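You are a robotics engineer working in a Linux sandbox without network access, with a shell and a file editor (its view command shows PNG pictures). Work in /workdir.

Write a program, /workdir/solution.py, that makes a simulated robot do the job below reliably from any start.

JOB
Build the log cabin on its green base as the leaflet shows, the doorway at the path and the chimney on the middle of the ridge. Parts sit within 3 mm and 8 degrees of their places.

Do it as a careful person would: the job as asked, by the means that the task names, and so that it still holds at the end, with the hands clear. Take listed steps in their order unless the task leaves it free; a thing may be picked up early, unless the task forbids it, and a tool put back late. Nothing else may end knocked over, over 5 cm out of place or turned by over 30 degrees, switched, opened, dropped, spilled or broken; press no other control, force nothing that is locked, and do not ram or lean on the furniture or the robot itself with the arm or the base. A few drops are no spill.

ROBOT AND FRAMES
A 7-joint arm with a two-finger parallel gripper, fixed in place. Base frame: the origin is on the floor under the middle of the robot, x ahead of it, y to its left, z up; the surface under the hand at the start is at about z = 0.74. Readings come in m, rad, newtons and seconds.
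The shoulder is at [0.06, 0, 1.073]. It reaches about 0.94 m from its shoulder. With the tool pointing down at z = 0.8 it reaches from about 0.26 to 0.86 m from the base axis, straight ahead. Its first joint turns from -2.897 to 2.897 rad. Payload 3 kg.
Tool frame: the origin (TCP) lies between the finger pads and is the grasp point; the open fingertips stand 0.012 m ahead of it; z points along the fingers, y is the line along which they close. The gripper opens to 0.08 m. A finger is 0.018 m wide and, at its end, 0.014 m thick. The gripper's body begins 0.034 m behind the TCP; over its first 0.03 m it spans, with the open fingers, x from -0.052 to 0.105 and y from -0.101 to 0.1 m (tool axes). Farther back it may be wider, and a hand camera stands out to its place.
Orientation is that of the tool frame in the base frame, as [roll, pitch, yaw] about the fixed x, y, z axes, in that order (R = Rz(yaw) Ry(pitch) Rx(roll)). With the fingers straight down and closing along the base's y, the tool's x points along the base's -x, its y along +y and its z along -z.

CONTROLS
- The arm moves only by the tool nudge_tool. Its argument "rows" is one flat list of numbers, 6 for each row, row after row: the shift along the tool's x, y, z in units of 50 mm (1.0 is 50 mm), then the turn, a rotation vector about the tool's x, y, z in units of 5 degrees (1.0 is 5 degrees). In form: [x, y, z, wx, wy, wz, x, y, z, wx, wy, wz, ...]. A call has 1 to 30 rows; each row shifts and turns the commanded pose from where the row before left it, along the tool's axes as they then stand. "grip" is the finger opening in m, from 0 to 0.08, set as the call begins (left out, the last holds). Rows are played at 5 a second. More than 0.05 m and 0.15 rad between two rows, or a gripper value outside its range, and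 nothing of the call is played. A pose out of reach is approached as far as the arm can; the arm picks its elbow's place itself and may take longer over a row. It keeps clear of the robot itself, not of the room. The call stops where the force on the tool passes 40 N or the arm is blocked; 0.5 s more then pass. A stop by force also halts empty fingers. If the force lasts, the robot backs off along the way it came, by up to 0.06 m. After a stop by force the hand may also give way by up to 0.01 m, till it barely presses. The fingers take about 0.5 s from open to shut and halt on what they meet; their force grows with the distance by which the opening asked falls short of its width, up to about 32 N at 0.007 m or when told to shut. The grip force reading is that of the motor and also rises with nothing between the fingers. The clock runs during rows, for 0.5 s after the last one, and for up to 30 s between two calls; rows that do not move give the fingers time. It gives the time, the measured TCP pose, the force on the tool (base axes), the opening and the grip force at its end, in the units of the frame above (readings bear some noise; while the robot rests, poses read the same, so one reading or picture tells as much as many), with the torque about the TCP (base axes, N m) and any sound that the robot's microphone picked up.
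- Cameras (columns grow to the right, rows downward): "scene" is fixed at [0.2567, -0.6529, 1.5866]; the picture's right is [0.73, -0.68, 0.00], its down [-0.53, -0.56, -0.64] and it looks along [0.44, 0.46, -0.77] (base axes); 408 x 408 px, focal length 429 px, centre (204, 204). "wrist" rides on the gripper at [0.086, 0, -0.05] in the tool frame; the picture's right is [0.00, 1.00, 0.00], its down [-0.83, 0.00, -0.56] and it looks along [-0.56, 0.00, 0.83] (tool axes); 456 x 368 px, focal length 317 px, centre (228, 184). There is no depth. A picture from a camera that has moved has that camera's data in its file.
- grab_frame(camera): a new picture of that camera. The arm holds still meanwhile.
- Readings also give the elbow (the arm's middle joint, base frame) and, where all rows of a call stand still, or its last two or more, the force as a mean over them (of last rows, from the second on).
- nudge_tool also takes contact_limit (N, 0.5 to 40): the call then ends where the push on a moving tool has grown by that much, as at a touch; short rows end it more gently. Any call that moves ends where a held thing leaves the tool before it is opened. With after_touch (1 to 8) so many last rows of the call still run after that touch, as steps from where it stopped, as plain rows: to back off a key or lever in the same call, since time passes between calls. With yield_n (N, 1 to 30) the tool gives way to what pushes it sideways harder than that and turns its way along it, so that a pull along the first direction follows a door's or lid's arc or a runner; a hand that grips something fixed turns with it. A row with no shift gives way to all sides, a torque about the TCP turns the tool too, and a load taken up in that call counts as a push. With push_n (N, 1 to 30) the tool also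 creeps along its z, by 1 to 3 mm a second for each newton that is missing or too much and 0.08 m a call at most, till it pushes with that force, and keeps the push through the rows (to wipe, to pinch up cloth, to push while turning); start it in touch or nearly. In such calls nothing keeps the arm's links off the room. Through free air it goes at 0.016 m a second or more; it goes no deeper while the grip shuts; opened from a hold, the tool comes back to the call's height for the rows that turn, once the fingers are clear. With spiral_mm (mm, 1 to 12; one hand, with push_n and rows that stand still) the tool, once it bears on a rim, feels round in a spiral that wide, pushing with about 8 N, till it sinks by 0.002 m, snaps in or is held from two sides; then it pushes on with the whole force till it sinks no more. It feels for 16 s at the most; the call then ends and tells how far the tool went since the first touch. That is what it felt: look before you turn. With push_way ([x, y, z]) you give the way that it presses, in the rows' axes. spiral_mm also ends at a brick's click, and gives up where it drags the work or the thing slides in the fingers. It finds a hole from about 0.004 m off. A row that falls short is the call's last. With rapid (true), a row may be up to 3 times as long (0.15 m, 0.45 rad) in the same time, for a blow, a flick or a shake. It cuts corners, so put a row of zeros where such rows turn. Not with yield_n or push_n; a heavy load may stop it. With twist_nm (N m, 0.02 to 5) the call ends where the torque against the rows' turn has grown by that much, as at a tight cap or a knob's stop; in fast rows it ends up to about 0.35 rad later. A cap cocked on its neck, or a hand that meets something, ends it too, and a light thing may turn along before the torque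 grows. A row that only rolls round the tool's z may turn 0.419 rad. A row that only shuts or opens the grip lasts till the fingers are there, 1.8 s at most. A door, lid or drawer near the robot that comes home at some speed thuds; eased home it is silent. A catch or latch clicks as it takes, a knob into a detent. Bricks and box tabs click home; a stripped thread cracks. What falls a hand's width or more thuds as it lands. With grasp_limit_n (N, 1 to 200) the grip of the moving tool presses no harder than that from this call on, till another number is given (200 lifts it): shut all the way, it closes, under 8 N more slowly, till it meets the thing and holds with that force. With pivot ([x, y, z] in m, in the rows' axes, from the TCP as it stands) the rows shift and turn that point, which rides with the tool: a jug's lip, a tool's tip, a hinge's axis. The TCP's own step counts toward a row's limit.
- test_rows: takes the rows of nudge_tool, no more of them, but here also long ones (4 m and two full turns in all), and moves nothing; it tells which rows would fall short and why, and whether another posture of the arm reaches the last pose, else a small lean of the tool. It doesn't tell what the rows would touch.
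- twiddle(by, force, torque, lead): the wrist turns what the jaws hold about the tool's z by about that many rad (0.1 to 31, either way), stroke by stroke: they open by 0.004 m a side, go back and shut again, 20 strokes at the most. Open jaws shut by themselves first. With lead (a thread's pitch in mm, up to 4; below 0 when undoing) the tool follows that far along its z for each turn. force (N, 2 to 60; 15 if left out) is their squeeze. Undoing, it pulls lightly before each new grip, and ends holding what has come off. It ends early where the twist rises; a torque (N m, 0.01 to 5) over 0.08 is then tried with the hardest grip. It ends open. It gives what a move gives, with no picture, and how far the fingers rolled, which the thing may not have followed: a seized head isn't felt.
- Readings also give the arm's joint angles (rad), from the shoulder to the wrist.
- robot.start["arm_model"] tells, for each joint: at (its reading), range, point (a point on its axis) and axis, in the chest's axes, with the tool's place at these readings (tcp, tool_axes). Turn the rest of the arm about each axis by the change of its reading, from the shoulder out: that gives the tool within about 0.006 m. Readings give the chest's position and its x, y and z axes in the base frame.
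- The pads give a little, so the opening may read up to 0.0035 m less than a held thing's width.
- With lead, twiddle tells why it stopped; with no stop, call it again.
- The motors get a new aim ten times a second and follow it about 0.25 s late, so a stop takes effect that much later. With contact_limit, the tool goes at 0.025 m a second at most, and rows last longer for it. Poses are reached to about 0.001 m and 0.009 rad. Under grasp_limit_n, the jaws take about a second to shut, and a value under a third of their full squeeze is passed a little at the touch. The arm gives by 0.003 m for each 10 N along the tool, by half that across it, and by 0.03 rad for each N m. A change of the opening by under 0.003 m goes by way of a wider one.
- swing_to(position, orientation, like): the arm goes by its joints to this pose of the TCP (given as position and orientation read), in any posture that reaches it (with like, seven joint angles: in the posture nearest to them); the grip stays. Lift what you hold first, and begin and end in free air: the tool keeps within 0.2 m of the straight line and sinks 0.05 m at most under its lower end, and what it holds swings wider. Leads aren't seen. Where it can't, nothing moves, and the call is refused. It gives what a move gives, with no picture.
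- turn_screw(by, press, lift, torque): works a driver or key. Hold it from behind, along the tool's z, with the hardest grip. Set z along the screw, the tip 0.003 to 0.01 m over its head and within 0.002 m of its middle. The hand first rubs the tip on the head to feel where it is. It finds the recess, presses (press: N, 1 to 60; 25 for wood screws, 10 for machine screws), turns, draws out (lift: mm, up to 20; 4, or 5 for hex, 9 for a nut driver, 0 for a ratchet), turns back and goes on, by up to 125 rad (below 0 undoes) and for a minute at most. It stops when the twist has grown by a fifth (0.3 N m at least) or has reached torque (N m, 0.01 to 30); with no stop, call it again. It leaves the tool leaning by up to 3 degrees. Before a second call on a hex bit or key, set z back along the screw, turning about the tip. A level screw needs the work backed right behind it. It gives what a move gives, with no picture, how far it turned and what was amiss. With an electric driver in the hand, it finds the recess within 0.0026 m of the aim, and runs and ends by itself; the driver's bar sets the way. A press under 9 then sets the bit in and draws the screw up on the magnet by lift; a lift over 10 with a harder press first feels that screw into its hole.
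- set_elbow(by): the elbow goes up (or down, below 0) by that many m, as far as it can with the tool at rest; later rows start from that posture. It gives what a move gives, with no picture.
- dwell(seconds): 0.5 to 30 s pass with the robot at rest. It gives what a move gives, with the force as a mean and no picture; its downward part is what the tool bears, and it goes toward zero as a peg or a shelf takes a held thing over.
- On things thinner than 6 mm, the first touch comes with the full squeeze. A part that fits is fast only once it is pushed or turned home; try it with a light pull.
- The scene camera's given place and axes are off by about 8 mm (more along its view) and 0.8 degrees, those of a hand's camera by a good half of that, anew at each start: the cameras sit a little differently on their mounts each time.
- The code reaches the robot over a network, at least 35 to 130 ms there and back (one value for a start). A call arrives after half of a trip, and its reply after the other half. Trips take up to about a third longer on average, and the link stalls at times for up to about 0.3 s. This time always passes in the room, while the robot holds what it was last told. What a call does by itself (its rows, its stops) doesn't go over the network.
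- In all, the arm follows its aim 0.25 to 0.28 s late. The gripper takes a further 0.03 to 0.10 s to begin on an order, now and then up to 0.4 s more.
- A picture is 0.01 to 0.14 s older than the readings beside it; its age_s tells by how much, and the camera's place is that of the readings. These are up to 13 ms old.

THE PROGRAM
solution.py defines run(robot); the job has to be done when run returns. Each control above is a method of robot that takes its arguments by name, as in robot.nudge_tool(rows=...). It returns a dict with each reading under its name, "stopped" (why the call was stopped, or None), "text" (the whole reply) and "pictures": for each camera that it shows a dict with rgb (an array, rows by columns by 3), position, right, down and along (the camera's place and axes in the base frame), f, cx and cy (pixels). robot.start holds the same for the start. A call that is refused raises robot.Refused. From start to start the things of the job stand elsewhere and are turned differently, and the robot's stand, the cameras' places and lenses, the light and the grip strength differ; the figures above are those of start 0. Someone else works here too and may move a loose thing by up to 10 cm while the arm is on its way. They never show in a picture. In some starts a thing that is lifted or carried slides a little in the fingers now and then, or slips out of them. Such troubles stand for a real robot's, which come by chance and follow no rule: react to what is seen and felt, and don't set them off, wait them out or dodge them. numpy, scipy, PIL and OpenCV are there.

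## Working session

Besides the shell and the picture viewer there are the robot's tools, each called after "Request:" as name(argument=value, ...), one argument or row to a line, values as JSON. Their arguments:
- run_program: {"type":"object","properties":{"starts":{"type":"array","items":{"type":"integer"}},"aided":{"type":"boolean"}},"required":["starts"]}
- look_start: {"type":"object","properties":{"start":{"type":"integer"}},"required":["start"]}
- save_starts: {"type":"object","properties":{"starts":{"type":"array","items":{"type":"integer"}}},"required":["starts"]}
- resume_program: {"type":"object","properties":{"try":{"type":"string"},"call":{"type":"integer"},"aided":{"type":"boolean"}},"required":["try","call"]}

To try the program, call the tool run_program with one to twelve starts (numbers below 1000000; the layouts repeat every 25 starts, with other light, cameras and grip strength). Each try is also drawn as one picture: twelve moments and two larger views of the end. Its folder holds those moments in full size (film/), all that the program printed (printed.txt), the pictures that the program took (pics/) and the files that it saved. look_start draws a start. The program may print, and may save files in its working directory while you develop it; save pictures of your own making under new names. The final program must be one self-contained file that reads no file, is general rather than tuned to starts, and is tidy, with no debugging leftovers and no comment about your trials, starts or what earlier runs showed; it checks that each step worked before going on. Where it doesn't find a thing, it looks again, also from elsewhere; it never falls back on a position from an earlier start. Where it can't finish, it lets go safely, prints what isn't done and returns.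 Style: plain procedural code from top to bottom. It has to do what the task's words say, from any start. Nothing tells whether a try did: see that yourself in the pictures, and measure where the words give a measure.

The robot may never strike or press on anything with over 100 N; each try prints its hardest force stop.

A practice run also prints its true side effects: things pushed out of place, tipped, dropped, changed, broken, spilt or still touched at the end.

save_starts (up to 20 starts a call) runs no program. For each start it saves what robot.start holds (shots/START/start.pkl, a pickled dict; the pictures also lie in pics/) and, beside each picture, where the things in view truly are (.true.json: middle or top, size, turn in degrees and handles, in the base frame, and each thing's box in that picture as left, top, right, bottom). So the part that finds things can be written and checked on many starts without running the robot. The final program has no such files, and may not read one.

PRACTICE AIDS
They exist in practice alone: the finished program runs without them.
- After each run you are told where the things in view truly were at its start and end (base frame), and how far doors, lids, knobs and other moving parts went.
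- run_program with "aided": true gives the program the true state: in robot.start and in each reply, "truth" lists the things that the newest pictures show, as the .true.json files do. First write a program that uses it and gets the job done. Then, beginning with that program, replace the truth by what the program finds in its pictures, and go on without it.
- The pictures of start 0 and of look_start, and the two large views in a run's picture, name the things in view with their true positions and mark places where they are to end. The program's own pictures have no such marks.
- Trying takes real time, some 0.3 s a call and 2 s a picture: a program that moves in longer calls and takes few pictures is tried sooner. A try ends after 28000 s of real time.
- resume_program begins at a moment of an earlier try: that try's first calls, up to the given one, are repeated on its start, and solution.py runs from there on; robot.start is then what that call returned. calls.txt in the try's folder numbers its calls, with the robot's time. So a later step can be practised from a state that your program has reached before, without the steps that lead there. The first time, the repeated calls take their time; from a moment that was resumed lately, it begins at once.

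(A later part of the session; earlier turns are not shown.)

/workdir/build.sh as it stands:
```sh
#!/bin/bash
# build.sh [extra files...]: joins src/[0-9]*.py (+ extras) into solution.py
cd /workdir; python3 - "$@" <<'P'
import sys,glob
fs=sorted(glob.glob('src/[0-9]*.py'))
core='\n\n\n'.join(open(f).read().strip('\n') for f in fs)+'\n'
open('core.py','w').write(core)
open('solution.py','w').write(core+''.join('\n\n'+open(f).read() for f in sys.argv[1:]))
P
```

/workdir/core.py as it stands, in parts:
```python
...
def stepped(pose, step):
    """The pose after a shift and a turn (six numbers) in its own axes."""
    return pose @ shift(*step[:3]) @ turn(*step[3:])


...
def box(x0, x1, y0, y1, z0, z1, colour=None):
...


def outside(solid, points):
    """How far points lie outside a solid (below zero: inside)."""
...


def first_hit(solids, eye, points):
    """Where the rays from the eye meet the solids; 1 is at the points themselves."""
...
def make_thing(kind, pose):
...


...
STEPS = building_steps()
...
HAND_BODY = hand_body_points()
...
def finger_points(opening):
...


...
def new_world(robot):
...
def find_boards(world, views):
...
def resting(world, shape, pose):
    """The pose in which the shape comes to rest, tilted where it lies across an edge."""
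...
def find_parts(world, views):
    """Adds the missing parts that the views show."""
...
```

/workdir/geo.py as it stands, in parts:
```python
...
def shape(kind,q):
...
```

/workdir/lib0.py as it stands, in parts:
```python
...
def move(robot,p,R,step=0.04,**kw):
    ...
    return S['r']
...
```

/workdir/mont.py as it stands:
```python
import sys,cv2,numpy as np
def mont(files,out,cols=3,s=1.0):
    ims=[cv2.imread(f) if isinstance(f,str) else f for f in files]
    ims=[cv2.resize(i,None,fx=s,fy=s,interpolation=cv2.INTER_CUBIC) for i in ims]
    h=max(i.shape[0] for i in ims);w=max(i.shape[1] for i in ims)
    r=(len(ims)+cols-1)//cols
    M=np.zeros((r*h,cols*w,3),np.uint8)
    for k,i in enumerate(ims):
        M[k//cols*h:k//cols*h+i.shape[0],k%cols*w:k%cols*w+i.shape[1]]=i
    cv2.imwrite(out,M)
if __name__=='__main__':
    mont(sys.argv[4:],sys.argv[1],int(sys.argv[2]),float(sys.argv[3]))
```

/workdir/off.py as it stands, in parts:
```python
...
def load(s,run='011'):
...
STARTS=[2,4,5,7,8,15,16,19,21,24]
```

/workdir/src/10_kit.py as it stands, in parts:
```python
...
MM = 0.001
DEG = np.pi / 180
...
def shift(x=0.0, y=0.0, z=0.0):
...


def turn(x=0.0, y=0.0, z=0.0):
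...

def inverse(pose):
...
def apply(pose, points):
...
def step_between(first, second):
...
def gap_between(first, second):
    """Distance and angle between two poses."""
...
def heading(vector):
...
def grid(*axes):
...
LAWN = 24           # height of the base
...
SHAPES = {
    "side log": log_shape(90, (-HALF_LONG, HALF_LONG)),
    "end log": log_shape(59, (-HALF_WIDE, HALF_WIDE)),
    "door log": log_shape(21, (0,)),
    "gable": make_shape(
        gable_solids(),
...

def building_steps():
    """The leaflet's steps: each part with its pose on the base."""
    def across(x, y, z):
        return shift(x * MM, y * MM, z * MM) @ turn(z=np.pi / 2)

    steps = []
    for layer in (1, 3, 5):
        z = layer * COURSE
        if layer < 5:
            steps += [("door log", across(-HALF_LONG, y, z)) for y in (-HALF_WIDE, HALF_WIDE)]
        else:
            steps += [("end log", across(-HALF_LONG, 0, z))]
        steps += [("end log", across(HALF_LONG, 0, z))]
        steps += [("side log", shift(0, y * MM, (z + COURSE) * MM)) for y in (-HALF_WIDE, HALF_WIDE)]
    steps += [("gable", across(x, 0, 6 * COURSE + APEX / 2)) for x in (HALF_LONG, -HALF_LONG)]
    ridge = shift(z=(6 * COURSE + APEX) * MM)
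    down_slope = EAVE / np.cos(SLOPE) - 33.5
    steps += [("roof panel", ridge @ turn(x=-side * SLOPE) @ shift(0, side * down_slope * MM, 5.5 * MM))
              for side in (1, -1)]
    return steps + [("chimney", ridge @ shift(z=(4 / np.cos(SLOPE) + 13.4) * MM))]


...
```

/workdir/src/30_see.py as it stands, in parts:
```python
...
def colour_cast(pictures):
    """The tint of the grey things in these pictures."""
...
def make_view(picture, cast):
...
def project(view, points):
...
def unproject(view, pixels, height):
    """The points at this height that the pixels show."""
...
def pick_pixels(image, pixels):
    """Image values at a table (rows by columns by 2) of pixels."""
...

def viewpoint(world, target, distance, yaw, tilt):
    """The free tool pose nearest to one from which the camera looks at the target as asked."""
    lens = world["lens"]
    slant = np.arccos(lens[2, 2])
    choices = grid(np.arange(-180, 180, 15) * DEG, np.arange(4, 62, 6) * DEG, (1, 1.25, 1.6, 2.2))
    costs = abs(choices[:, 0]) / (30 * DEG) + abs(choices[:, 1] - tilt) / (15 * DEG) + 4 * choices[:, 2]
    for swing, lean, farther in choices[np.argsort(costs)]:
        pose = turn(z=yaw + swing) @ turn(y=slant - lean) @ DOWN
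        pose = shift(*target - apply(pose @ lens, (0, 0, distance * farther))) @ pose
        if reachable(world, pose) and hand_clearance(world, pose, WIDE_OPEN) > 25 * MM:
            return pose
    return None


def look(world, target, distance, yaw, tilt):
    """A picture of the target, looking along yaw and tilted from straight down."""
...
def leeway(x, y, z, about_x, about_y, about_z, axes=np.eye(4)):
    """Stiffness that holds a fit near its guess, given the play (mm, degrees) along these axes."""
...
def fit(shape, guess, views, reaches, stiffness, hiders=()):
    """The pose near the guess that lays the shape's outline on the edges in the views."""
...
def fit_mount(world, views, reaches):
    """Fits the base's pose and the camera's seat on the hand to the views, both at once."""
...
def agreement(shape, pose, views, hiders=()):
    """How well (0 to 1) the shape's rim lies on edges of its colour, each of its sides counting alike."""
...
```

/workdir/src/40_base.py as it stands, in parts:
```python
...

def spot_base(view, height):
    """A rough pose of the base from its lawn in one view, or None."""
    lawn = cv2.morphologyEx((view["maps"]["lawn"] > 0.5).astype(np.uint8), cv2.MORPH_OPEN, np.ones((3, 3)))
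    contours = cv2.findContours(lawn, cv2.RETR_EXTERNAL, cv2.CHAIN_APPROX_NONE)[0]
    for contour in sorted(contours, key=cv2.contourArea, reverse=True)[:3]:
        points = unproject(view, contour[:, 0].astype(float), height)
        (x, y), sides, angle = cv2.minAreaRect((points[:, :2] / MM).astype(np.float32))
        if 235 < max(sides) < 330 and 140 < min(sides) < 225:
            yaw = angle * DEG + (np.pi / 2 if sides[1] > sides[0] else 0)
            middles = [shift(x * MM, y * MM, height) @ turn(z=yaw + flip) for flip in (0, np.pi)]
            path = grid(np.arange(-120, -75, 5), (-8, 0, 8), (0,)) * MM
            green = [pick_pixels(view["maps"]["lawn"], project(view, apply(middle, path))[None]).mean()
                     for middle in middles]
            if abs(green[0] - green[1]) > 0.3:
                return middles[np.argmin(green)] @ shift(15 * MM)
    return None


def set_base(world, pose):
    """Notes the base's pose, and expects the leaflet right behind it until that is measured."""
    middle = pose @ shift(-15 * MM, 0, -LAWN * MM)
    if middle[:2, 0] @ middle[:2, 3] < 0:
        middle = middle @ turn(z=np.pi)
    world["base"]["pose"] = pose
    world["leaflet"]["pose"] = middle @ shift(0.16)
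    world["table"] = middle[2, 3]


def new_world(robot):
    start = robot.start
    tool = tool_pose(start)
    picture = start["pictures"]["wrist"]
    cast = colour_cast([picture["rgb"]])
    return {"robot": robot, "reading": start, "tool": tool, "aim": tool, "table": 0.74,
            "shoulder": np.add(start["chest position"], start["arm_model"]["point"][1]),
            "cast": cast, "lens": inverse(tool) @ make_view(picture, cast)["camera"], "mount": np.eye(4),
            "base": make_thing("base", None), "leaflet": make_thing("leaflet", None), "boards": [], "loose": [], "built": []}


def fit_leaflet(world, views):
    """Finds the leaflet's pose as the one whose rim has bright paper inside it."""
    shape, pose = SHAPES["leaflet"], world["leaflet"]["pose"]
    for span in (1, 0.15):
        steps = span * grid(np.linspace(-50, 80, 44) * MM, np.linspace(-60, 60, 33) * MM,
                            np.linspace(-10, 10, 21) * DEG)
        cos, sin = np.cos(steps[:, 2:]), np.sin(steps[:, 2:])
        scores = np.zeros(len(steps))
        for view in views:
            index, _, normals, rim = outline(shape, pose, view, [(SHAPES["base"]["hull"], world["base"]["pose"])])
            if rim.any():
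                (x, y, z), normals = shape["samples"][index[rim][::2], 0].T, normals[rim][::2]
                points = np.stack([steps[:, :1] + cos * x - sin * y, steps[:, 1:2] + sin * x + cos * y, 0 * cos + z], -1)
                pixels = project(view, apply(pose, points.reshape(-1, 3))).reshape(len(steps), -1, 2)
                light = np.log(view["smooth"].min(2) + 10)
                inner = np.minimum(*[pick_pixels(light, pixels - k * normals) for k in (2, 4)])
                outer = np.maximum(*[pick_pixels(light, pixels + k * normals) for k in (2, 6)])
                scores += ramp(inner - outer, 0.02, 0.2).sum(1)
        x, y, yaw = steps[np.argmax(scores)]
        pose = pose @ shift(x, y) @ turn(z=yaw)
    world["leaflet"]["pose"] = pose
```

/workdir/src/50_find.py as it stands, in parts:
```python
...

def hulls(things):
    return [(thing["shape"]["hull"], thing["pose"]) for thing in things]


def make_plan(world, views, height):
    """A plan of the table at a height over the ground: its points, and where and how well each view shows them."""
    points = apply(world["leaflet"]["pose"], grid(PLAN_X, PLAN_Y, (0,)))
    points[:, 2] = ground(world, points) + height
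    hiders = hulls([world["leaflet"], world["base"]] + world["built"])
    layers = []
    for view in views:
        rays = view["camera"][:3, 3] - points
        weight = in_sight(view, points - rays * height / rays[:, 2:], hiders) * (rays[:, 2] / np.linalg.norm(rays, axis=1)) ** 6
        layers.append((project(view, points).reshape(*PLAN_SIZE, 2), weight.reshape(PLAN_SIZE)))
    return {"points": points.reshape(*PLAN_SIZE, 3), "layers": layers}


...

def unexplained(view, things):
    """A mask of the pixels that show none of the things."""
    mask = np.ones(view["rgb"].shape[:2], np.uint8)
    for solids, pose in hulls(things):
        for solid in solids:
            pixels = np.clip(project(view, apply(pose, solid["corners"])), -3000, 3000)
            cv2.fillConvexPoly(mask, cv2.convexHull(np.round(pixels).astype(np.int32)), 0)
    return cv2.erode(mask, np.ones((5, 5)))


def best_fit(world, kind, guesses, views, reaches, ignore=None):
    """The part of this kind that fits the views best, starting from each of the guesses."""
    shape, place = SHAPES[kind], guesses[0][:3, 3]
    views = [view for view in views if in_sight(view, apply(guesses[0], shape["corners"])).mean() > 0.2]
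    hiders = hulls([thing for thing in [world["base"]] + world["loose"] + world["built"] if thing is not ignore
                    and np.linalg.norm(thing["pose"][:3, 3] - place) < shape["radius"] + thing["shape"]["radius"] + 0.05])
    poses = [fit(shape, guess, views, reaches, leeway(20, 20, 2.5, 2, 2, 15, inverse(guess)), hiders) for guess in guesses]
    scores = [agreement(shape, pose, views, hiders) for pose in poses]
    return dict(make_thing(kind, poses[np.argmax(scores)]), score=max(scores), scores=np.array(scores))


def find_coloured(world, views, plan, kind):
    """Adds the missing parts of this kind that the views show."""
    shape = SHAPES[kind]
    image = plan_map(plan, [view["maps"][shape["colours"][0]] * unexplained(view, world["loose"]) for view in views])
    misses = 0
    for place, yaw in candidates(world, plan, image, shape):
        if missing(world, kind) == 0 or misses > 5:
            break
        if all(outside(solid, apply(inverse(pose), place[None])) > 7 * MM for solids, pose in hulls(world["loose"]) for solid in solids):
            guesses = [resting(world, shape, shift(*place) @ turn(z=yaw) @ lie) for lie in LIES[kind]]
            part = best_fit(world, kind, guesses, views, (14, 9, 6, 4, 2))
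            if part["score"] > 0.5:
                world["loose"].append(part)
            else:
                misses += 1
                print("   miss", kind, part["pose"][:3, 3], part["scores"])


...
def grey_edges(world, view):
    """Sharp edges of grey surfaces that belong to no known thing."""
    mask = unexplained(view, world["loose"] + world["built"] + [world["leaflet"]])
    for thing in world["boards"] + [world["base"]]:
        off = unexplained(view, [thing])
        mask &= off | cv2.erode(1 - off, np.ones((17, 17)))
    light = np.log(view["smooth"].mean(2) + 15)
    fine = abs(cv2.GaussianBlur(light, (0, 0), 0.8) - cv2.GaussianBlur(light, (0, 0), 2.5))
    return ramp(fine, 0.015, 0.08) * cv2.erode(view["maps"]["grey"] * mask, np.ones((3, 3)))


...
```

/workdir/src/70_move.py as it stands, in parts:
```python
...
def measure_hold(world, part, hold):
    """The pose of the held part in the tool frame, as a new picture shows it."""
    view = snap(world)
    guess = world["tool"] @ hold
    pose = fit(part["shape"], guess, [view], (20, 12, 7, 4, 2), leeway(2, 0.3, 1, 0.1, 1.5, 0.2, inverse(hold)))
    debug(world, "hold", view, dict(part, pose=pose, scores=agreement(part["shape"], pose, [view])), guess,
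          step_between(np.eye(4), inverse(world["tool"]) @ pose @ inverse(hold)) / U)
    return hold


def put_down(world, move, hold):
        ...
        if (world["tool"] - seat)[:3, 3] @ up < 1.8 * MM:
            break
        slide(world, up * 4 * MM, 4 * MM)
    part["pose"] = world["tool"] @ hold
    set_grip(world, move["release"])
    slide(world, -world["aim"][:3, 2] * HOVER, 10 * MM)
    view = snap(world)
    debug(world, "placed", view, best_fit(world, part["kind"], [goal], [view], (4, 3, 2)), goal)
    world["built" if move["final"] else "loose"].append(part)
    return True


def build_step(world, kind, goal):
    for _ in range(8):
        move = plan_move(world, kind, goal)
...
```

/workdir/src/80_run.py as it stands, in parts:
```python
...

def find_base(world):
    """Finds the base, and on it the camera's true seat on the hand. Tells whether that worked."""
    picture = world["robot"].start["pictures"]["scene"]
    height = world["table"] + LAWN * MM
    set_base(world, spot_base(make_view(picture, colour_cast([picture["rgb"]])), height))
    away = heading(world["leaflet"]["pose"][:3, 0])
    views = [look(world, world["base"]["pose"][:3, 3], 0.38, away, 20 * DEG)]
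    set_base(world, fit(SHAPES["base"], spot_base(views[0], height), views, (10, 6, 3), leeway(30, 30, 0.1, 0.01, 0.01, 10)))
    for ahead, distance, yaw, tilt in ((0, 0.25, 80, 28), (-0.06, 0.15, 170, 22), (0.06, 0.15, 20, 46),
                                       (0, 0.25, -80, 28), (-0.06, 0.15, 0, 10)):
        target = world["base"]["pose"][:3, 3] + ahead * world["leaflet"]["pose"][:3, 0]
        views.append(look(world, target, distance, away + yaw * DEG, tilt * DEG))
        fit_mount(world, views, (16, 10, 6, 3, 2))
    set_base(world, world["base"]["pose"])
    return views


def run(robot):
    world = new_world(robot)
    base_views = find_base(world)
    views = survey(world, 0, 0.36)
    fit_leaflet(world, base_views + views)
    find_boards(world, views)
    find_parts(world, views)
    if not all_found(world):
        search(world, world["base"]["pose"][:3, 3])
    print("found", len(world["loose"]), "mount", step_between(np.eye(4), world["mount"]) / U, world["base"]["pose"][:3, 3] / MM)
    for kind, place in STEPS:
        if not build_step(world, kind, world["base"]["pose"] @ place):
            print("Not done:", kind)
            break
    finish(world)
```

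```bash
cd /workdir && python3 - <<'E'
p='/workdir/src/40_base.py';s=open(p).read()
a=s.index('def spot_base');b=s.index('def new_world')
s=s[:a]+'''def spot_base(view, height):
    """The two rough poses of the base that fit its lawn in the view, the one with the path in place first."""
    lawn = cv2.morphologyEx((view["maps"]["lawn"] > 0.5).astype(np.uint8), cv2.MORPH_OPEN, np.ones((3, 3)))
    contours = cv2.findContours(lawn, cv2.RETR_EXTERNAL, cv2.CHAIN_APPROX_NONE)[0]
    for contour in sorted(contours, key=cv2.contourArea, reverse=True)[:3]:
        points = unproject(view, contour[:, 0].astype(float), height)
        (x, y), sides, angle = cv2.minAreaRect((points[:, :2] / MM).astype(np.float32))
        if 235 < max(sides) < 330 and 140 < min(sides) < 225:
            yaw = angle * DEG + (np.pi / 2 if sides[1] > sides[0] else 0)
            poses = [shift(x * MM, y * MM, height) @ turn(z=yaw + flip) @ shift(15 * MM) for flip in (0, np.pi)]
            path = grid(np.arange(-135, -90, 5), (-8, 0, 8), (0,)) * MM
            return sorted(poses, key=lambda pose: pick_pixels(lawn, project(view, apply(pose, path))[None]).mean())
    return []


def move_base(world, pose):
    """Notes a new pose of the base, with all that stands on it."""
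    change = pose @ inverse(world["base"]["pose"])
    for thing in [world["base"]] + world["built"]:
        thing["pose"] = change @ thing["pose"]


def fit_base(world, views, reaches):
    move_base(world, fit(SHAPES["base"], world["base"]["pose"], views, reaches,
                         leeway(30, 30, 0.001, 0.0001, 0.0001, 10), hulls(world["built"] + world["loose"])))


def base_misfit(world, view):
    """The share of the lawn in the view that is not where the base's noted pose puts it."""
    lawn = SHAPES["base"]["hull"][:1], world["base"]["pose"]
    rest = SHAPES["base"]["solids"][1:], world["base"]["pose"]
    free = unexplained(view, view["fingers"] + hulls([world["leaflet"]] + world["loose"]))
    covered = (unexplained(view, [lawn]) == 1) | (unexplained(view, [rest] + hulls(world["built"])) == 0)
    on, off = (cv2.erode(mask.astype(np.uint8) & free, np.ones((13, 13))) for mask in (~covered, covered))
    green = view["maps"]["lawn"] > 0.3
    return ((on & ~green).sum() + (off & green).sum()) / (on.sum() + (off & green).sum() + 1000)


'''+s[b:]
s=s.replace('np.linspace(-50, 80, 44) * MM, np.linspace(-60, 60, 33) * MM,\n                            np.linspace(-10, 10, 21)','np.linspace(-120, 120, 81) * MM, np.linspace(-120, 120, 41) * MM,\n                            np.linspace(-12, 12, 17)')
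s=s.replace('for span in (1, 0.15):','for span in (1, 0.1):')
s=s.replace('"boards": [], "loose": [], "built": []}','"boards": [], "loose": [], "built": [], "held": None}')
open(p,'w').write(s)

p='/workdir/src/50_find.py';s=open(p).read()
a=s.index('def unexplained');b=s.index('def best_fit')
s=s[:a]+s[b:]
a=s.index('def hulls');b=s.index('def make_plan')
s=s[:a]+s[b:]
s=s.replace('unexplained(view, world["loose"])','unexplained(view, hulls(world["loose"]))').replace('unexplained(view, world["loose"] + world["built"] + [world["leaflet"]])','unexplained(view, hulls(world["loose"] + world["built"] + [world["leaflet"]]))').replace('unexplained(view, [thing])','unexplained(view, hulls([thing]))')
open(p,'w').write(s)
p='/workdir/src/10_kit.py';s=open(p).read()
s=s.replace('def building_steps','''def hulls(things):
    return [(thing["shape"]["hull"], thing["pose"]) for thing in things]


def building_steps''')
open(p,'w').write(s)
p='/workdir/src/30_see.py';s=open(p).read()
s=s.replace('def viewpoint','''def unexplained(view, hiders):
    """A mask of the pixels that show none of the hiders."""
    mask = np.ones(view["rgb"].shape[:2], np.uint8)
    for solids, pose in hiders:
        for solid in solids:
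            pixels = np.clip(project(view, apply(pose, solid["corners"])), -30000, 30000)
            cv2.fillConvexPoly(mask, cv2.convexHull(np.round(pixels).astype(np.int32)), 0)
    return cv2.erode(mask, np.ones((5, 5)))


def viewpoint''')
open(p,'w').write(s)

p='/workdir/src/80_run.py';s=open(p).read()
a=s.index('def find_base');b=s.index('def run')
s=s[:a]+'''def sight_base(world):
    """Finds the base roughly from high above. Gives the view that shows it, or None."""
    for yaw, distance in ((0, 0.38), (0, 0.5), (60, 0.5), (-60, 0.5)):
        last = world["base"]["pose"]
        view = look(world, last[:3, 3], distance, heading(world["leaflet"]["pose"][:3, 0]) + yaw * DEG, 18 * DEG)
        poses = spot_base(view, last[2, 3])
        if poses:
            move_base(world, min(poses, key=lambda pose: gap_between(pose, last)[1]) if world["built"] else poses[0])
            fit_base(world, [view], (10, 6, 3))
            return view
    return None


def view_base(world, ahead, distance, yaw, tilt):
    away = world["leaflet"]["pose"][:3, 0]
    return look(world, world["base"]["pose"][:3, 3] + ahead * away, distance, heading(away) + yaw * DEG, tilt * DEG)


def find_base(world):
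    """Finds the base, and on it the camera's true seat on the hand. Tells whether that worked."""
    picture = world["robot"].start["pictures"]["scene"]
    world["base"]["pose"] = spot_base(make_view(picture, colour_cast([picture["rgb"]])), world["table"] + LAWN * MM)[0]
    middle = world["base"]["pose"] @ shift(-15 * MM, 0, -LAWN * MM)
    world["leaflet"]["pose"] = middle @ turn(z=np.pi * (middle[:2, 0] @ middle[:2, 3] < 0)) @ shift(0.17)
    for _ in range(4):
        views = [sight_base(world)]
        fit_leaflet(world, views, 0)
        for stance in ((0, 0.25, 80, 28), (-0.06, 0.15, 170, 22), (0.06, 0.15, 20, 46),
                       (0, 0.25, -80, 28), (-0.06, 0.15, 0, 10)):
            views.append(view_base(world, *stance))
            fit_mount(world, views, (16, 10, 6, 3, 2))
        print("cal", np.array([[base_misfit(world, view), agreement(SHAPES["base"], world["base"]["pose"], [view])] for view in views]).T.ravel())
        if all(base_misfit(world, view) < 0.03 for view in views):
            world["table"] = world["leaflet"]["pose"][2, 3] = world["base"]["pose"][2, 3] - LAWN * MM
            return views
        world["mount"] = np.eye(4)
        world["base"]["pose"][2, 3] = world["table"] + LAWN * MM


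'''+s[b:]
s=s.replace('fit_leaflet(world, base_views + views)','fit_leaflet(world, base_views + views, 100)')
open(p,'w').write(s)
p='/workdir/src/40_base.py';s=open(p).read()
s=s.replace('def fit_leaflet(world, views):','def fit_leaflet(world, views, sideways):').replace('np.linspace(-120, 120, 41) * MM','np.arange(-sideways, sideways + 1, 5) * MM').replace('np.linspace(-120, 120, 81) * MM','np.arange(-90, 91, 3) * MM')
open(p,'w').write(s)
p='/workdir/src/70_move.py';s=open(p).read()
s=s.replace('''    debug(world, "hold", view, dict(part, pose=pose, scores=agreement(part["shape"], pose, [view])), guess,
          step_between(np.eye(4), inverse(world["tool"]) @ pose @ inverse(hold)) / U)''','''    debug(world, "hold", view, dict(part, pose=pose, scores=agreement(part["shape"], pose, [view])), guess,
          base_misfit(world, dict(view, fingers=view["fingers"] + [(part["shape"]["hull"], pose)])))''')
s=s.replace('''    world["built" if move["final"] else "loose"].append(part)
''','''    world["built" if move["final"] else "loose"].append(part)
    if move["final"]:
        view = view_base(world, 0, 0.27, 80, 28)
        pose = fit(SHAPES["base"], world["base"]["pose"], [view], (4, 3, 2), leeway(30, 30, 0.001, 0.0001, 0.0001, 10), hulls(world["built"] + world["loose"]))
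        debug(world, "base", view, dict(world["base"], pose=pose), world["base"]["pose"], base_misfit(world, view))
''')
open(p,'w').write(s)
E
cat > x_dbg.py <<'E'
import pickle,builtins,traceback
U=np.repeat([MM,DEG],3)
np.set_printoptions(precision=2,suppress=True,linewidth=200)
DBG=[]
def print(*a):
    with open('log.txt','a') as f: builtins.print(*a,file=f)
    if str(a[0]).startswith(('Not','The')): builtins.print(*a)
def slim(v): return {k:v[k] for k in ('rgb','nominal','camera','f','centre','tool','fingers')}
def lite(t): return {k:t[k] for k in t if k!='shape' or t['kind']=='board'}
def debug(w,tag,view,part,ref,*more):
    print('  ',len(DBG),tag,step_between(ref,part['pose'])/U,np.round(part.get('scores',0),2),*[np.round(m*1.0,3) for m in more])
    DBG.append(0)
    with open('dbg.pkl','ab') as f: pickle.dump(dict(tag=tag,view=slim(view),part=lite(part),ref=ref,cast=w['cast'],mount=w['mount'],base=w['base']['pose'],leaflet=w['leaflet']['pose'],built=[lite(t) for t in w['built']],loose=[lite(t) for t in w['loose']],boards=w['boards'] if len(DBG)==1 else None,clock=w['reading']['clock'],shoulder=w['shoulder'],lens=w['lens'],table=w['table']),f)
def finish(w):
    b=w['base']['pose'];away=heading(w['leaflet']['pose'][:3,0])
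    for yaw in (60,-60):
        v=look(w,apply(b,(0,0,.05)),.24,away+yaw*DEG,58*DEG)
        debug(w,'end',v,w['base'],b)
_run=run
def run(robot):
    try: _run(robot)
    except Exception as e:
        print(traceback.format_exc());builtins.print('CRASH',repr(e)[:200])
E
./build.sh x_dbg.py
```

```text
(no output)
```

Request:
run_program(
  starts=[0,7],
)

```text
start 0: the program ran to its end; ended at 48 s after 32 calls; force stops 0; side effects: none; picture: runs/014_start0/film.png
truly, at the start (base frame, m): cabin base middle [0.694, -0.036, 0.757], turned -92.0 degrees; side wall log middle [0.648, 0.264, 0.759], turned -91.0 degrees; side wall log middle [0.693, 0.264, 0.759], turned -91.0 degrees; side wall log middle [0.738, 0.263, 0.759], turned -91.0 degrees; side wall log middle [0.858, 0.253, 0.755], turned 35.0 degrees; end wall log middle [0.5, -0.203, 0.75], turned 102.0 degrees; door log middle [0.619, 0.124, 0.759], turned 0.0 degrees; end wall log middle [0.602, -0.229, 0.759], turned -90.0 degrees; door log middle [0.699, 0.12, 0.759], turned -91.0 degrees; end wall log middle [0.647, -0.229, 0.759], turned -90.0 degrees; door log middle [0.753, 0.129, 0.759], turned 56.0 degrees; end wall log middle [0.692, -0.229, 0.759], turned -90.0 degrees; cabin gable middle [0.737, -0.229, 0.77], turned -90.0 degrees; roof panel middle [0.601, -0.373, 0.76], turned 174.0 degrees; cabin gable middle [0.843, -0.334, 0.767], turned 0.0 degrees; roof panel middle [0.646, -0.476, 0.76], turned -6.0 degrees
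truly, at the end (base frame, m): cabin base middle [0.694, -0.036, 0.757], turned -92.0 degrees; side wall log middle [0.533, 0.307, 0.758], turned -108.0 degrees; side wall log middle [0.603, 0.265, 0.759], turned -91.0 degrees; side wall log middle [0.648, 0.264, 0.759], turned -91.0 degrees; side wall log middle [0.693, 0.264, 0.759], turned -91.0 degrees; side wall log middle [0.738, 0.263, 0.759], turned -91.0 degrees; side wall log middle [0.858, 0.253, 0.755], turned 35.0 degrees; door log middle [0.566, 0.156, 0.759], turned 115.0 degrees; end wall log middle [0.5, -0.203, 0.75], turned 102.0 degrees; door log middle [0.619, 0.124, 0.759], turned 0.0 degrees; end wall log middle [0.602, -0.229, 0.759], turned -90.0 degrees; door log middle [0.699, 0.12, 0.759], turned -91.0 degrees; end wall log middle [0.647, -0.229, 0.759], turned -90.0 degrees; door log middle [0.753, 0.129, 0.759], turned 56.0 degrees; end wall log middle [0.692, -0.229, 0.759], turned -90.0 degrees; cabin gable middle [0.737, -0.229, 0.77], turned -90.0 degrees
CRASH error("OpenCV(4.12.0) /io/opencv/modules/imgproc/src/imgwarp.cpp:1713: error: (-215:Assertion failed) dst.cols < SHRT_MAX && dst.rows < SHRT_MAX && src.cols < SHRT_MAX && src.rows < SHRT_MAX in functi

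start 7: the program ran to its end; ended at 48 s after 32 calls; force stops 0; side effects: none; picture: runs/014_start7/film.png
truly, at the start (base frame, m): cabin base middle [0.608, -0.089, 0.757], turned -86.0 degrees; side wall log middle [0.478, 0.237, 0.758], turned 118.0 degrees; side wall log middle [0.552, 0.218, 0.759], turned -91.0 degrees; side wall log middle [0.597, 0.217, 0.759], turned -91.0 degrees; side wall log middle [0.639, 0.248, 0.759], turned -97.0 degrees; side wall log middle [0.687, 0.216, 0.759], turned -91.0 degrees; side wall log middle [0.796, 0.258, 0.755], turned 45.0 degrees; door log middle [0.493, 0.102, 0.759], turned 31.0 degrees; end wall log middle [0.507, -0.279, 0.759], turned -90.0 degrees; door log middle [0.573, 0.058, 0.759], turned 144.0 degrees; end wall log middle [0.552, -0.279, 0.759], turned -90.0 degrees; door log middle [0.632, 0.086, 0.759], turned -101.0 degrees; end wall log middle [0.597, -0.279, 0.759], turned -90.0 degrees; door log middle [0.694, 0.058, 0.759], turned -91.0 degrees; end wall log middle [0.642, -0.279, 0.759], turned -90.0 degrees; cabin gable middle [0.416, -0.269, 0.762], turned 90.0 degrees
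truly, at the end (base frame, m): cabin base middle [0.608, -0.089, 0.757], turned -86.0 degrees; side wall log middle [0.478, 0.237, 0.758], turned 118.0 degrees; side wall log middle [0.552, 0.218, 0.759], turned -91.0 degrees; side wall log middle [0.597, 0.217, 0.759], turned -91.0 degrees; side wall log middle [0.639, 0.248, 0.759], turned -97.0 degrees; side wall log middle [0.687, 0.216, 0.759], turned -91.0 degrees; side wall log middle [0.796, 0.258, 0.755], turned 45.0 degrees; door log middle [0.493, 0.102, 0.759], turned 31.0 degrees; end wall log middle [0.507, -0.279, 0.759], turned -90.0 degrees; door log middle [0.573, 0.058, 0.759], turned 144.0 degrees; end wall log middle [0.552, -0.279, 0.759], turned -90.0 degrees; door log middle [0.632, 0.086, 0.759], turned -101.0 degrees; end wall log middle [0.597, -0.279, 0.759], turned -90.0 degrees; door log middle [0.694, 0.058, 0.759], turned -91.0 degrees; end wall log middle [0.642, -0.279, 0.759], turned -90.0 degrees; cabin gable middle [0.416, -0.269, 0.762], turned 90.0 degrees
CRASH error("OpenCV(4.12.0) /io/opencv/modules/imgproc/src/imgwarp.cpp:1713: error: (-215:Assertion failed) dst.cols < SHRT_MAX && dst.rows < SHRT_MAX && src.cols < SHRT_MAX && src.rows < SHRT_MAX in functi
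```

```bash
cd /workdir && python3 - <<'E'
p='/workdir/src/40_base.py';s=open(p).read()
s=s.replace('def fit_leaflet(world, views, sideways):','def fit_leaflet(world, views, ahead, sideways):').replace('np.arange(-90, 91, 3) * MM','np.arange(-ahead, ahead + 1, 3) * MM').replace('sideways + 1, 5)','sideways + 1, 4)').replace('np.linspace(-12, 12, 17)','np.arange(-12, 13)').replace('(1, 0.1):','(1, 0.15):')
open(p,'w').write(s)
p='/workdir/src/80_run.py';s=open(p).read()
s=s.replace('fit_leaflet(world, views, 0)','fit_leaflet(world, views, 90, 0)').replace('base_views + views, 100)','base_views + views, 24, 100)')
open(p,'w').write(s)
E
cat > fake.py <<'E'
"""Kinematic stand-in for smoke tests: python3 fake.py LAYOUT [events]"""
import sys,os,pickle,time
sys.path.insert(0,'/workdir')
import numpy as np,cv2
from core import *
COL=dict(wood=(170,100,50),red=(190,45,25),green=(35,120,55),grey=(135,132,128),lawn=(115,150,65),path=(225,210,170),paper=(225,225,222),board=(105,82,62))
class Fake:
    class Refused(Exception): pass
    def __init__(s,lay,events=(),seed=0):
        d=pickle.load(open(f'/workdir/tmp/lay{lay}.pkl','rb'));s.rng=np.random.default_rng(seed)
        s.start=pickle.load(open(f'/workdir/shots/{lay}/start.pkl','rb'))
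        w=new_world(s);s.w=w;s.lens=w['lens'];s.aim=s.tool=w['tool'];s.width=.08;s.t=0;s.held=None;s.calls=0
        w['base']['pose']=d['base'];w['leaflet']['pose']=d['leaflet'];w['boards']=d['boards'];w['table']=d['base'][2,3]-.024
        w['loose']=[make_thing(t['kind'],t['pose']) for t in d['loose']];s.mount=stepped(np.eye(4),s.rng.normal(size=6)*[.003,.003,.003,.005,.005,.005])
        s.events=list(events);s.n=0;s.since=0
    def things(s): w=s.w;return [w['base'],w['leaflet']]+w['boards']+w['loose']
    def grab_frame(s,camera):
        if camera=='scene': return {'pictures':{'scene':s.start['pictures']['scene']}}
        nom=s.tool@s.lens;cam=nom@s.mount;H,W=368,456
        v,u=np.mgrid[:H,:W];rays=np.dstack([(u+.5-228)/317,(v+.5-184)/317,np.ones((H,W))])
        im=np.full((H,W,3),(112,110,105),np.float32);zb=np.full((H,W),np.inf)
        items=[(t['shape']['solids'],t['pose']) for t in s.things()]+[([dict(box(-9,9,*sorted((k*s.width*500,k*(s.width*500+14))),-34,12),colour='f') for k in(1,-1)],s.tool)]
        for solids,pose in items:
            rel=inverse(cam)@pose;back=inverse(rel)
            for so in solids:
                c=apply(rel,so['corners'])
                if c[:,2].max()<.001: continue
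                p=c[:,:2]/np.maximum(c[:,2:],.001)*317+(228,184);a=np.clip(p.min(0)-1,0,(W,H)).astype(int);b=np.clip(p.max(0)+2,0,(W,H)).astype(int)
                if (b<=a).any(): continue
                sl=np.s_[a[1]:b[1],a[0]:b[0]];r=rays[sl];pts=apply(back,r.reshape(-1,3));z=first_hit([so],back[:3,3],pts).reshape(r.shape[:2]);m=z<zb[sl]
                if not m.any(): continue
                h=back[:3,3]+(pts[m.ravel()]-back[:3,3])*z[m][:,None];f=np.argmax(h@so['planes'][:,:3].T-so['planes'][:,3],1)
                sh=np.clip(.5+so['planes'][:,:3]@pose[:3,:3].T@[-.12,.2,.5],.2,1.1)
                im[sl][m]=sh[f][:,None]*COL.get(so['colour'],(30,30,30));zb[sl][m]=z[m]
        im=cv2.GaussianBlur(im,(0,0),.7)+s.rng.normal(size=(H,W,1))*1.0
        return {'pictures':{'wrist':dict(rgb=np.clip(im,0,255).astype(np.uint8),position=nom[:3,3],right=nom[:3,0],down=nom[:3,1],along=nom[:3,2],f=317,cx=228,cy=184)}}
    def depth(s,tool):
        pts=apply(tool,np.vstack([HAND_BODY,finger_points(s.width+.001)]+([apply(s.held[1],s.held[0]['shape']['samples'][:,0])] if s.held else [])))
        d=pts[:,2].min()-s.w['table']
        for t in s.things():
            if s.held and t is s.held[0]: continue
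            l=apply(inverse(t['pose']),pts);l=l[(abs(l)<abs(t['shape']['corners']).max(0)+.001).all(1)]
            if len(l): d=min([d]+[outside(so,l).min() for so in t['shape']['solids']])
        return -d
    def test_rows(s,rows): return {'text':'every row is in reach'}
    def nudge_tool(s,rows,grip=None,contact_limit=None,**k):
        rows=np.reshape(rows,(-1,6))*np.repeat([.05,5*DEG],3);s.calls+=1;stop=None
        if len(rows)>30 or np.linalg.norm(rows[:,:3],axis=1).max()>.05 or np.linalg.norm(rows[:,3:],axis=1).max()>.15: raise s.Refused('rows')
        if grip is not None:
            if s.held and grip>s.width: s.held=None
            if not s.held:
                old,s.width=s.width,grip
                for t in s.w['loose']:
                    h=inverse(s.tool)@t['pose'];l=apply(h,t['shape']['samples'][:,0]);l=l[(abs(l[:,0])<.009)&(l[:,2]<.012)&(l[:,2]>-.02)&(abs(l[:,1])<old/2+.002)]
                    if len(l) and np.ptp(l[:,1])>grip:
                        ax=np.argmax(abs(h[1,:3]));r=np.cross(h[:3,ax]*np.sign(h[1,ax]),(0,1,0))
                        if np.linalg.norm(r)<.25: h=turn(*r)@h;l=apply(turn(*r),l)
                        s.held=[t,shift(y=-(l[:,1].max()+l[:,1].min())/2)@h];s.width=np.ptp(l[:,1])-.001;s.n+=1;s.since=0;break
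        d0=max(s.depth(s.tool),0);err=s.rng.normal(size=6)*[.0003,.0003,.0002,.001,.001,.003]
        for r in rows:
            aim=stepped(s.aim,r);s.t+=.2;s.since+=1
            if s.depth(stepped(aim,err))>d0+.0004:
                stop='stopped: force'
                if contact_limit is None: print('FAKE: COLLISION at',round(s.t),aim[:3,3])
                break
            s.aim=aim;s.tool=stepped(aim,err)
            if s.held: s.held[0]['pose']=s.tool@s.held[1]
            for e in list(s.events):
                if e[1]==s.n and s.since>=e[2]:
                    s.events.remove(e);print('FAKE: event',e,round(s.t))
                    if e[0]=='slide' and s.held: s.held[1]=shift(e[3]*MM,0,e[4]*MM)@turn(y=e[5]*DEG)@s.held[1]
                    if e[0]=='drop' and s.held:
                        t=s.held[0];t['pose']=resting(s.w,t['shape'],shift(*t['pose'][:3,3])@turn(z=heading(t['pose'][:3,0]))@turn(x=e[3]*DEG));s.held=None;s.width=0;stop='stopped: left the tool'
                    if e[0]=='base':
                        b=s.w['base']
                        for t in [t for t in s.w['loose'] if (abs(apply(inverse(b['pose']),t['pose'][:3,3])[:2])<(.1,.06)).all()]+[b]: t['pose']=shift(e[3]*MM,e[4]*MM)@t['pose']
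                    if e[0]=='move':
                        t=min(s.w['loose'],key=lambda t:np.linalg.norm(t['pose'][:3,3]-s.tool[:3,3]));t['pose']=resting(s.w,t['shape'],shift(e[3]*MM,e[4]*MM)@t['pose'])
            if stop: break
        s.t+=.5
        return dict(position=s.tool[:3,3].tolist(),orientation=Rotation.from_matrix(s.tool[:3,:3]).as_euler('xyz').tolist(),wrist_force=[0,0,0],ft_torque=[0,0,0],gripper_width=s.width,grip_force=0,stopped=stop,text='',clock=round(s.t,1))
    def report(s):
        out=[]
        for kind,place in STEPS:
            g=min((gap_between(s.w['base']['pose']@place,t['pose']@a) for t in s.w['loose'] if t['kind']==kind for a in t['shape']['alike']),key=lambda g:g[0]+g[1]*.02)
            out.append('%.1f'%(g[0]/MM)+('!' if g[0]>.003 or g[1]>8*DEG else ''))
        print('FAKE:',round(s.t),'s',s.calls,'calls',' '.join(out))
if __name__=='__main__':
    os.makedirs('/workdir/tmp/fake',exist_ok=True);os.chdir('/workdir/tmp/fake');os.system('rm -f log.txt dbg.pkl')
    import runpy
    r=Fake(int(sys.argv[1]),eval(sys.argv[2]) if len(sys.argv)>2 else ());t=time.time()
    runpy.run_path('/workdir/solution.py')['run'](r);r.report();print('real',round(time.time()-t))
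E
./build.sh x_dbg.py; cat > tmp/t7.py <<'E'
import sys; sys.path.insert(0,'/workdir')
from off import *
import core; core.print=lambda *a:0
W=pickle.load(open('tmp/W.pkl','rb'));L=pickle.load(open('tmp/L.pkl','rb'))
for s in STARTS:
    w,C,S=load(s);w['leaflet'],w['boards']=W[s];w['loose']=L[s];w['boards']=[];find_boards(w,S)
    find_parts(w,S)
    pickle.dump(dict(base=w['base']['pose'],leaflet=w['leaflet']['pose'],boards=w['boards'],loose=[dict(kind=t['kind'],pose=t['pose']) for t in w['loose']]),open(f'tmp/lay{s}.pkl','wb'))
E
python3 tmp/t7.py; python3 fake.py 7; head -20 tmp/fake/log.txt; tail -5 tmp/fake/log.txt
```

```text
Traceback (most recent call last):
  File "/workdir/tmp/t7.py", line 6, in <module>
    w,C,S=load(s);w['leaflet'],w['boards']=W[s];w['loose']=L[s];w['boards']=[];find_boards(w,S)
          ~~~~^^^
  File "/workdir/off.py", line 12, in load
    r=Rb();r.start=d['start'];w=new_world(r);w['mount']=d['mount'];set_base(w,d['base'])
                                                                   ^^^^^^^^
NameError: name 'set_base' is not defined. Did you mean: 'spot_base'?
Traceback (most recent call last):
  File "/workdir/fake.py", line 91, in <module>
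    r=Fake(int(sys.argv[1]),eval(sys.argv[2]) if len(sys.argv)>2 else ());t=time.time()
  File "/workdir/fake.py", line 10, in __init__
    d=pickle.load(open(f'/workdir/tmp/lay{lay}.pkl','rb'));s.rng=np.random.default_rng(seed)
                  ~~~~^^^^^^^^^^^^^^^^^^^^^^^^^^^^^^^^^^^
FileNotFoundError: [Errno 2] No such file or directory: '/workdir/tmp/lay7.pkl'
head: cannot open 'tmp/fake/log.txt' for reading: No such file or directory
tail: cannot open 'tmp/fake/log.txt' for reading: No such file or directory
```

```bash
cd /workdir && sed -i "s/;set_base(w,d\['base'\])/;w['base']['pose']=d['base'];w['table']=d['base'][2,3]-.024/" off.py && python3 tmp/t7.py; python3 fake.py 7; head -14 tmp/fake/log.txt; tail -5 tmp/fake/log.txt
```

```text
FAKE: COLLISION at 112 [0.69 0.2  0.76]
FAKE: COLLISION at 159 [0.57 0.06 0.77]
FAKE: COLLISION at 248 [0.64 0.23 0.76]
FAKE: COLLISION at 428 [ 0.52 -0.56  0.77]
FAKE: 518 s 305 calls 0.7 0.2 0.2 0.5 0.5 0.5 0.6 0.5 0.8 0.4 0.9 0.6 0.9 0.7 1.2 0.5 0.8 1.6 2.3
real 29
cal [0.   0.   0.   0.   0.   0.   0.88 0.94 0.92 0.99 0.93 0.94]
   chim 0.072 [ 454.81 -475.54  754.14] 0.8112596931702373
found 19 mount [ 0.39 -0.4   1.87  0.02 -0.16  0.11] [622.78 -87.98 763.69]
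door log t 42.8 from [693.53  58.35 757.55] grasp [0. 0. 8.] 0 0.062 True
   0 hover [-0.12 -0.1   0.26 -0.65  0.05 -0.27] [0.93 0.93 0.93 0.62]
   1 down [ 0.02  0.09 -0.13 -0.08  0.01 -0.12] [0.92] 0.913 [-0.16  0.34 -0.28  0.07 -0.2  -0.09] 1.0
   width 0.04020000017519808 0 [0, 0, 0]
   2 hold [ 0.01 -0.04 -0.4  -0.1   0.   -0.01] 0.88 0.0
   3 hold [ 0.   -0.1  -0.35 -0.05  0.   -0.01] 0.76 0.001
   ready [ 0.34  0.12  7.08  0.02  0.02 -0.16] [0, 0, 0]
   seat  [-0.5  -0.    0.5  -0.03  0.1   0.  ] [0, 0, 0] [0, 0, 0] stopped: force
   4 placed [-0.49 -0.34  0.31 -0.03 -0.12  0.41] [0.85]
   5 base [ 0.04  0.01  0.    0.    0.   -0.01] 0 0.0
door log t 62.9 from [631.62  86.32 757.45] grasp [0. 0. 8.] 0 0.062 True
   seat  [ 1.12  0.37  1.8  -0.04  0.11 -0.01] [0, 0, 0] [0, 0, 0] stopped: force
   119 placed [ 1.15  1.05  1.76  0.22  0.02 -0.12] [0.92]
   120 base [-0.    0.01 -0.    0.    0.   -0.01] 0 0.061
   121 end [0. 0. 0. 0. 0. 0.] 0
   122 end [0. 0. 0. 0. 0. 0.] 0
```

Request:
run_program(
  starts=[0,7],
)

```text
start 0: the program ran to its end; ended at 863 s after 755 calls; force stops 0; side effects: none; picture: runs/015_start0/film.png
truly, at the start (base frame, m): cabin base middle [0.694, -0.036, 0.757], turned -92.0 degrees; side wall log middle [0.648, 0.264, 0.759], turned -91.0 degrees; side wall log middle [0.693, 0.264, 0.759], turned -91.0 degrees; side wall log middle [0.738, 0.263, 0.759], turned -91.0 degrees; side wall log middle [0.858, 0.253, 0.755], turned 35.0 degrees; end wall log middle [0.5, -0.203, 0.75], turned 102.0 degrees; door log middle [0.619, 0.124, 0.759], turned 0.0 degrees; end wall log middle [0.602, -0.229, 0.759], turned -90.0 degrees; door log middle [0.699, 0.12, 0.759], turned -91.0 degrees; end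 wall log middle [0.647, -0.229, 0.759], turned -90.0 degrees; door log middle [0.753, 0.129, 0.759], turned 56.0 degrees; end wall log middle [0.692, -0.229, 0.759], turned -90.0 degrees; cabin gable middle [0.737, -0.229, 0.77], turned -90.0 degrees; roof panel middle [0.601, -0.373, 0.76], turned 174.0 degrees; cabin gable middle [0.843, -0.334, 0.767], turned 0.0 degrees; roof panel middle [0.646, -0.476, 0.76], turned -6.0 degrees
truly, at the end (base frame, m): cabin base middle [0.694, -0.036, 0.757], turned -92.0 degrees; side wall log middle [0.707, -0.078, 0.822], turned 178.0 degrees; side wall log middle [0.71, 0.002, 0.803], turned 178.0 degrees; side wall log middle [0.71, 0.003, 0.783], turned 178.0 degrees; side wall log middle [0.708, -0.077, 0.783], turned 178.0 degrees; side wall log middle [0.707, -0.078, 0.803], turned 178.0 degrees; side wall log middle [0.71, 0.002, 0.822], turned -2.0 degrees; door log middle [0.639, 0.005, 0.793], turned 88.0 degrees; end wall log middle [0.638, -0.035, 0.812], turned 88.0 degrees; door log middle [0.637, -0.074, 0.774], turned -92.0 degrees; end wall log middle [0.78, -0.039, 0.774], turned -92.0 degrees; door log middle [0.639, 0.005, 0.774], turned -92.0 degrees; end wall log middle [0.78, -0.04, 0.793], turned -92.0 degrees; door log middle [0.637, -0.075, 0.793], turned 88.0 degrees; end wall log middle [0.78, -0.04, 0.812], turned -92.0 degrees; cabin gable middle [0.78, -0.04, 0.843], turned -92.0 degrees

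start 7: the program ran to its end; ended at 1152 s after 987 calls; force stops 23, the hardest at 55 N; side effects: none; picture: runs/015_start7/film.png
truly, at the start (base frame, m): cabin base middle [0.608, -0.089, 0.757], turned -86.0 degrees; side wall log middle [0.478, 0.237, 0.758], turned 118.0 degrees; side wall log middle [0.552, 0.218, 0.759], turned -91.0 degrees; side wall log middle [0.597, 0.217, 0.759], turned -91.0 degrees; side wall log middle [0.639, 0.248, 0.759], turned -97.0 degrees; side wall log middle [0.687, 0.216, 0.759], turned -91.0 degrees; side wall log middle [0.796, 0.258, 0.755], turned 45.0 degrees; door log middle [0.493, 0.102, 0.759], turned 31.0 degrees; end wall log middle [0.507, -0.279, 0.759], turned -90.0 degrees; door log middle [0.573, 0.058, 0.759], turned 144.0 degrees; end wall log middle [0.552, -0.279, 0.759], turned -90.0 degrees; door log middle [0.632, 0.086, 0.759], turned -101.0 degrees; end wall log middle [0.597, -0.279, 0.759], turned -90.0 degrees; door log middle [0.694, 0.058, 0.759], turned -91.0 degrees; end wall log middle [0.642, -0.279, 0.759], turned -90.0 degrees; cabin gable middle [0.416, -0.269, 0.762], turned 90.0 degrees
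truly, at the end (base frame, m): cabin base middle [0.608, -0.089, 0.757], turned -86.0 degrees; side wall log middle [0.626, -0.13, 0.803], turned 4.0 degrees; side wall log middle [0.626, -0.129, 0.783], turned -176.0 degrees; side wall log middle [0.563, -0.136, 0.827], turned -176.0 degrees; side wall log middle [0.62, -0.05, 0.803], turned -176.0 degrees; side wall log middle [0.621, -0.049, 0.783], turned -176.0 degrees; side wall log middle [0.62, -0.051, 0.822], turned 4.0 degrees; door log middle [0.555, -0.135, 0.793], turned -86.0 degrees; end wall log middle [0.694, -0.085, 0.793], turned -86.0 degrees; end wall log middle [0.553, -0.096, 0.812], turned -86.0 degrees; door log middle [0.55, -0.055, 0.793], turned -86.0 degrees; end wall log middle [0.694, -0.086, 0.812], turned -86.0 degrees; door log middle [0.549, -0.054, 0.774], turned -86.0 degrees; end wall log middle [0.694, -0.084, 0.774], turned -86.0 degrees; cabin gable middle [0.694, -0.087, 0.844], turned 94.0 degrees; roof panel middle [0.594, 0.037, 0.764], turned -165.0 degrees
Not done: roof panel
```

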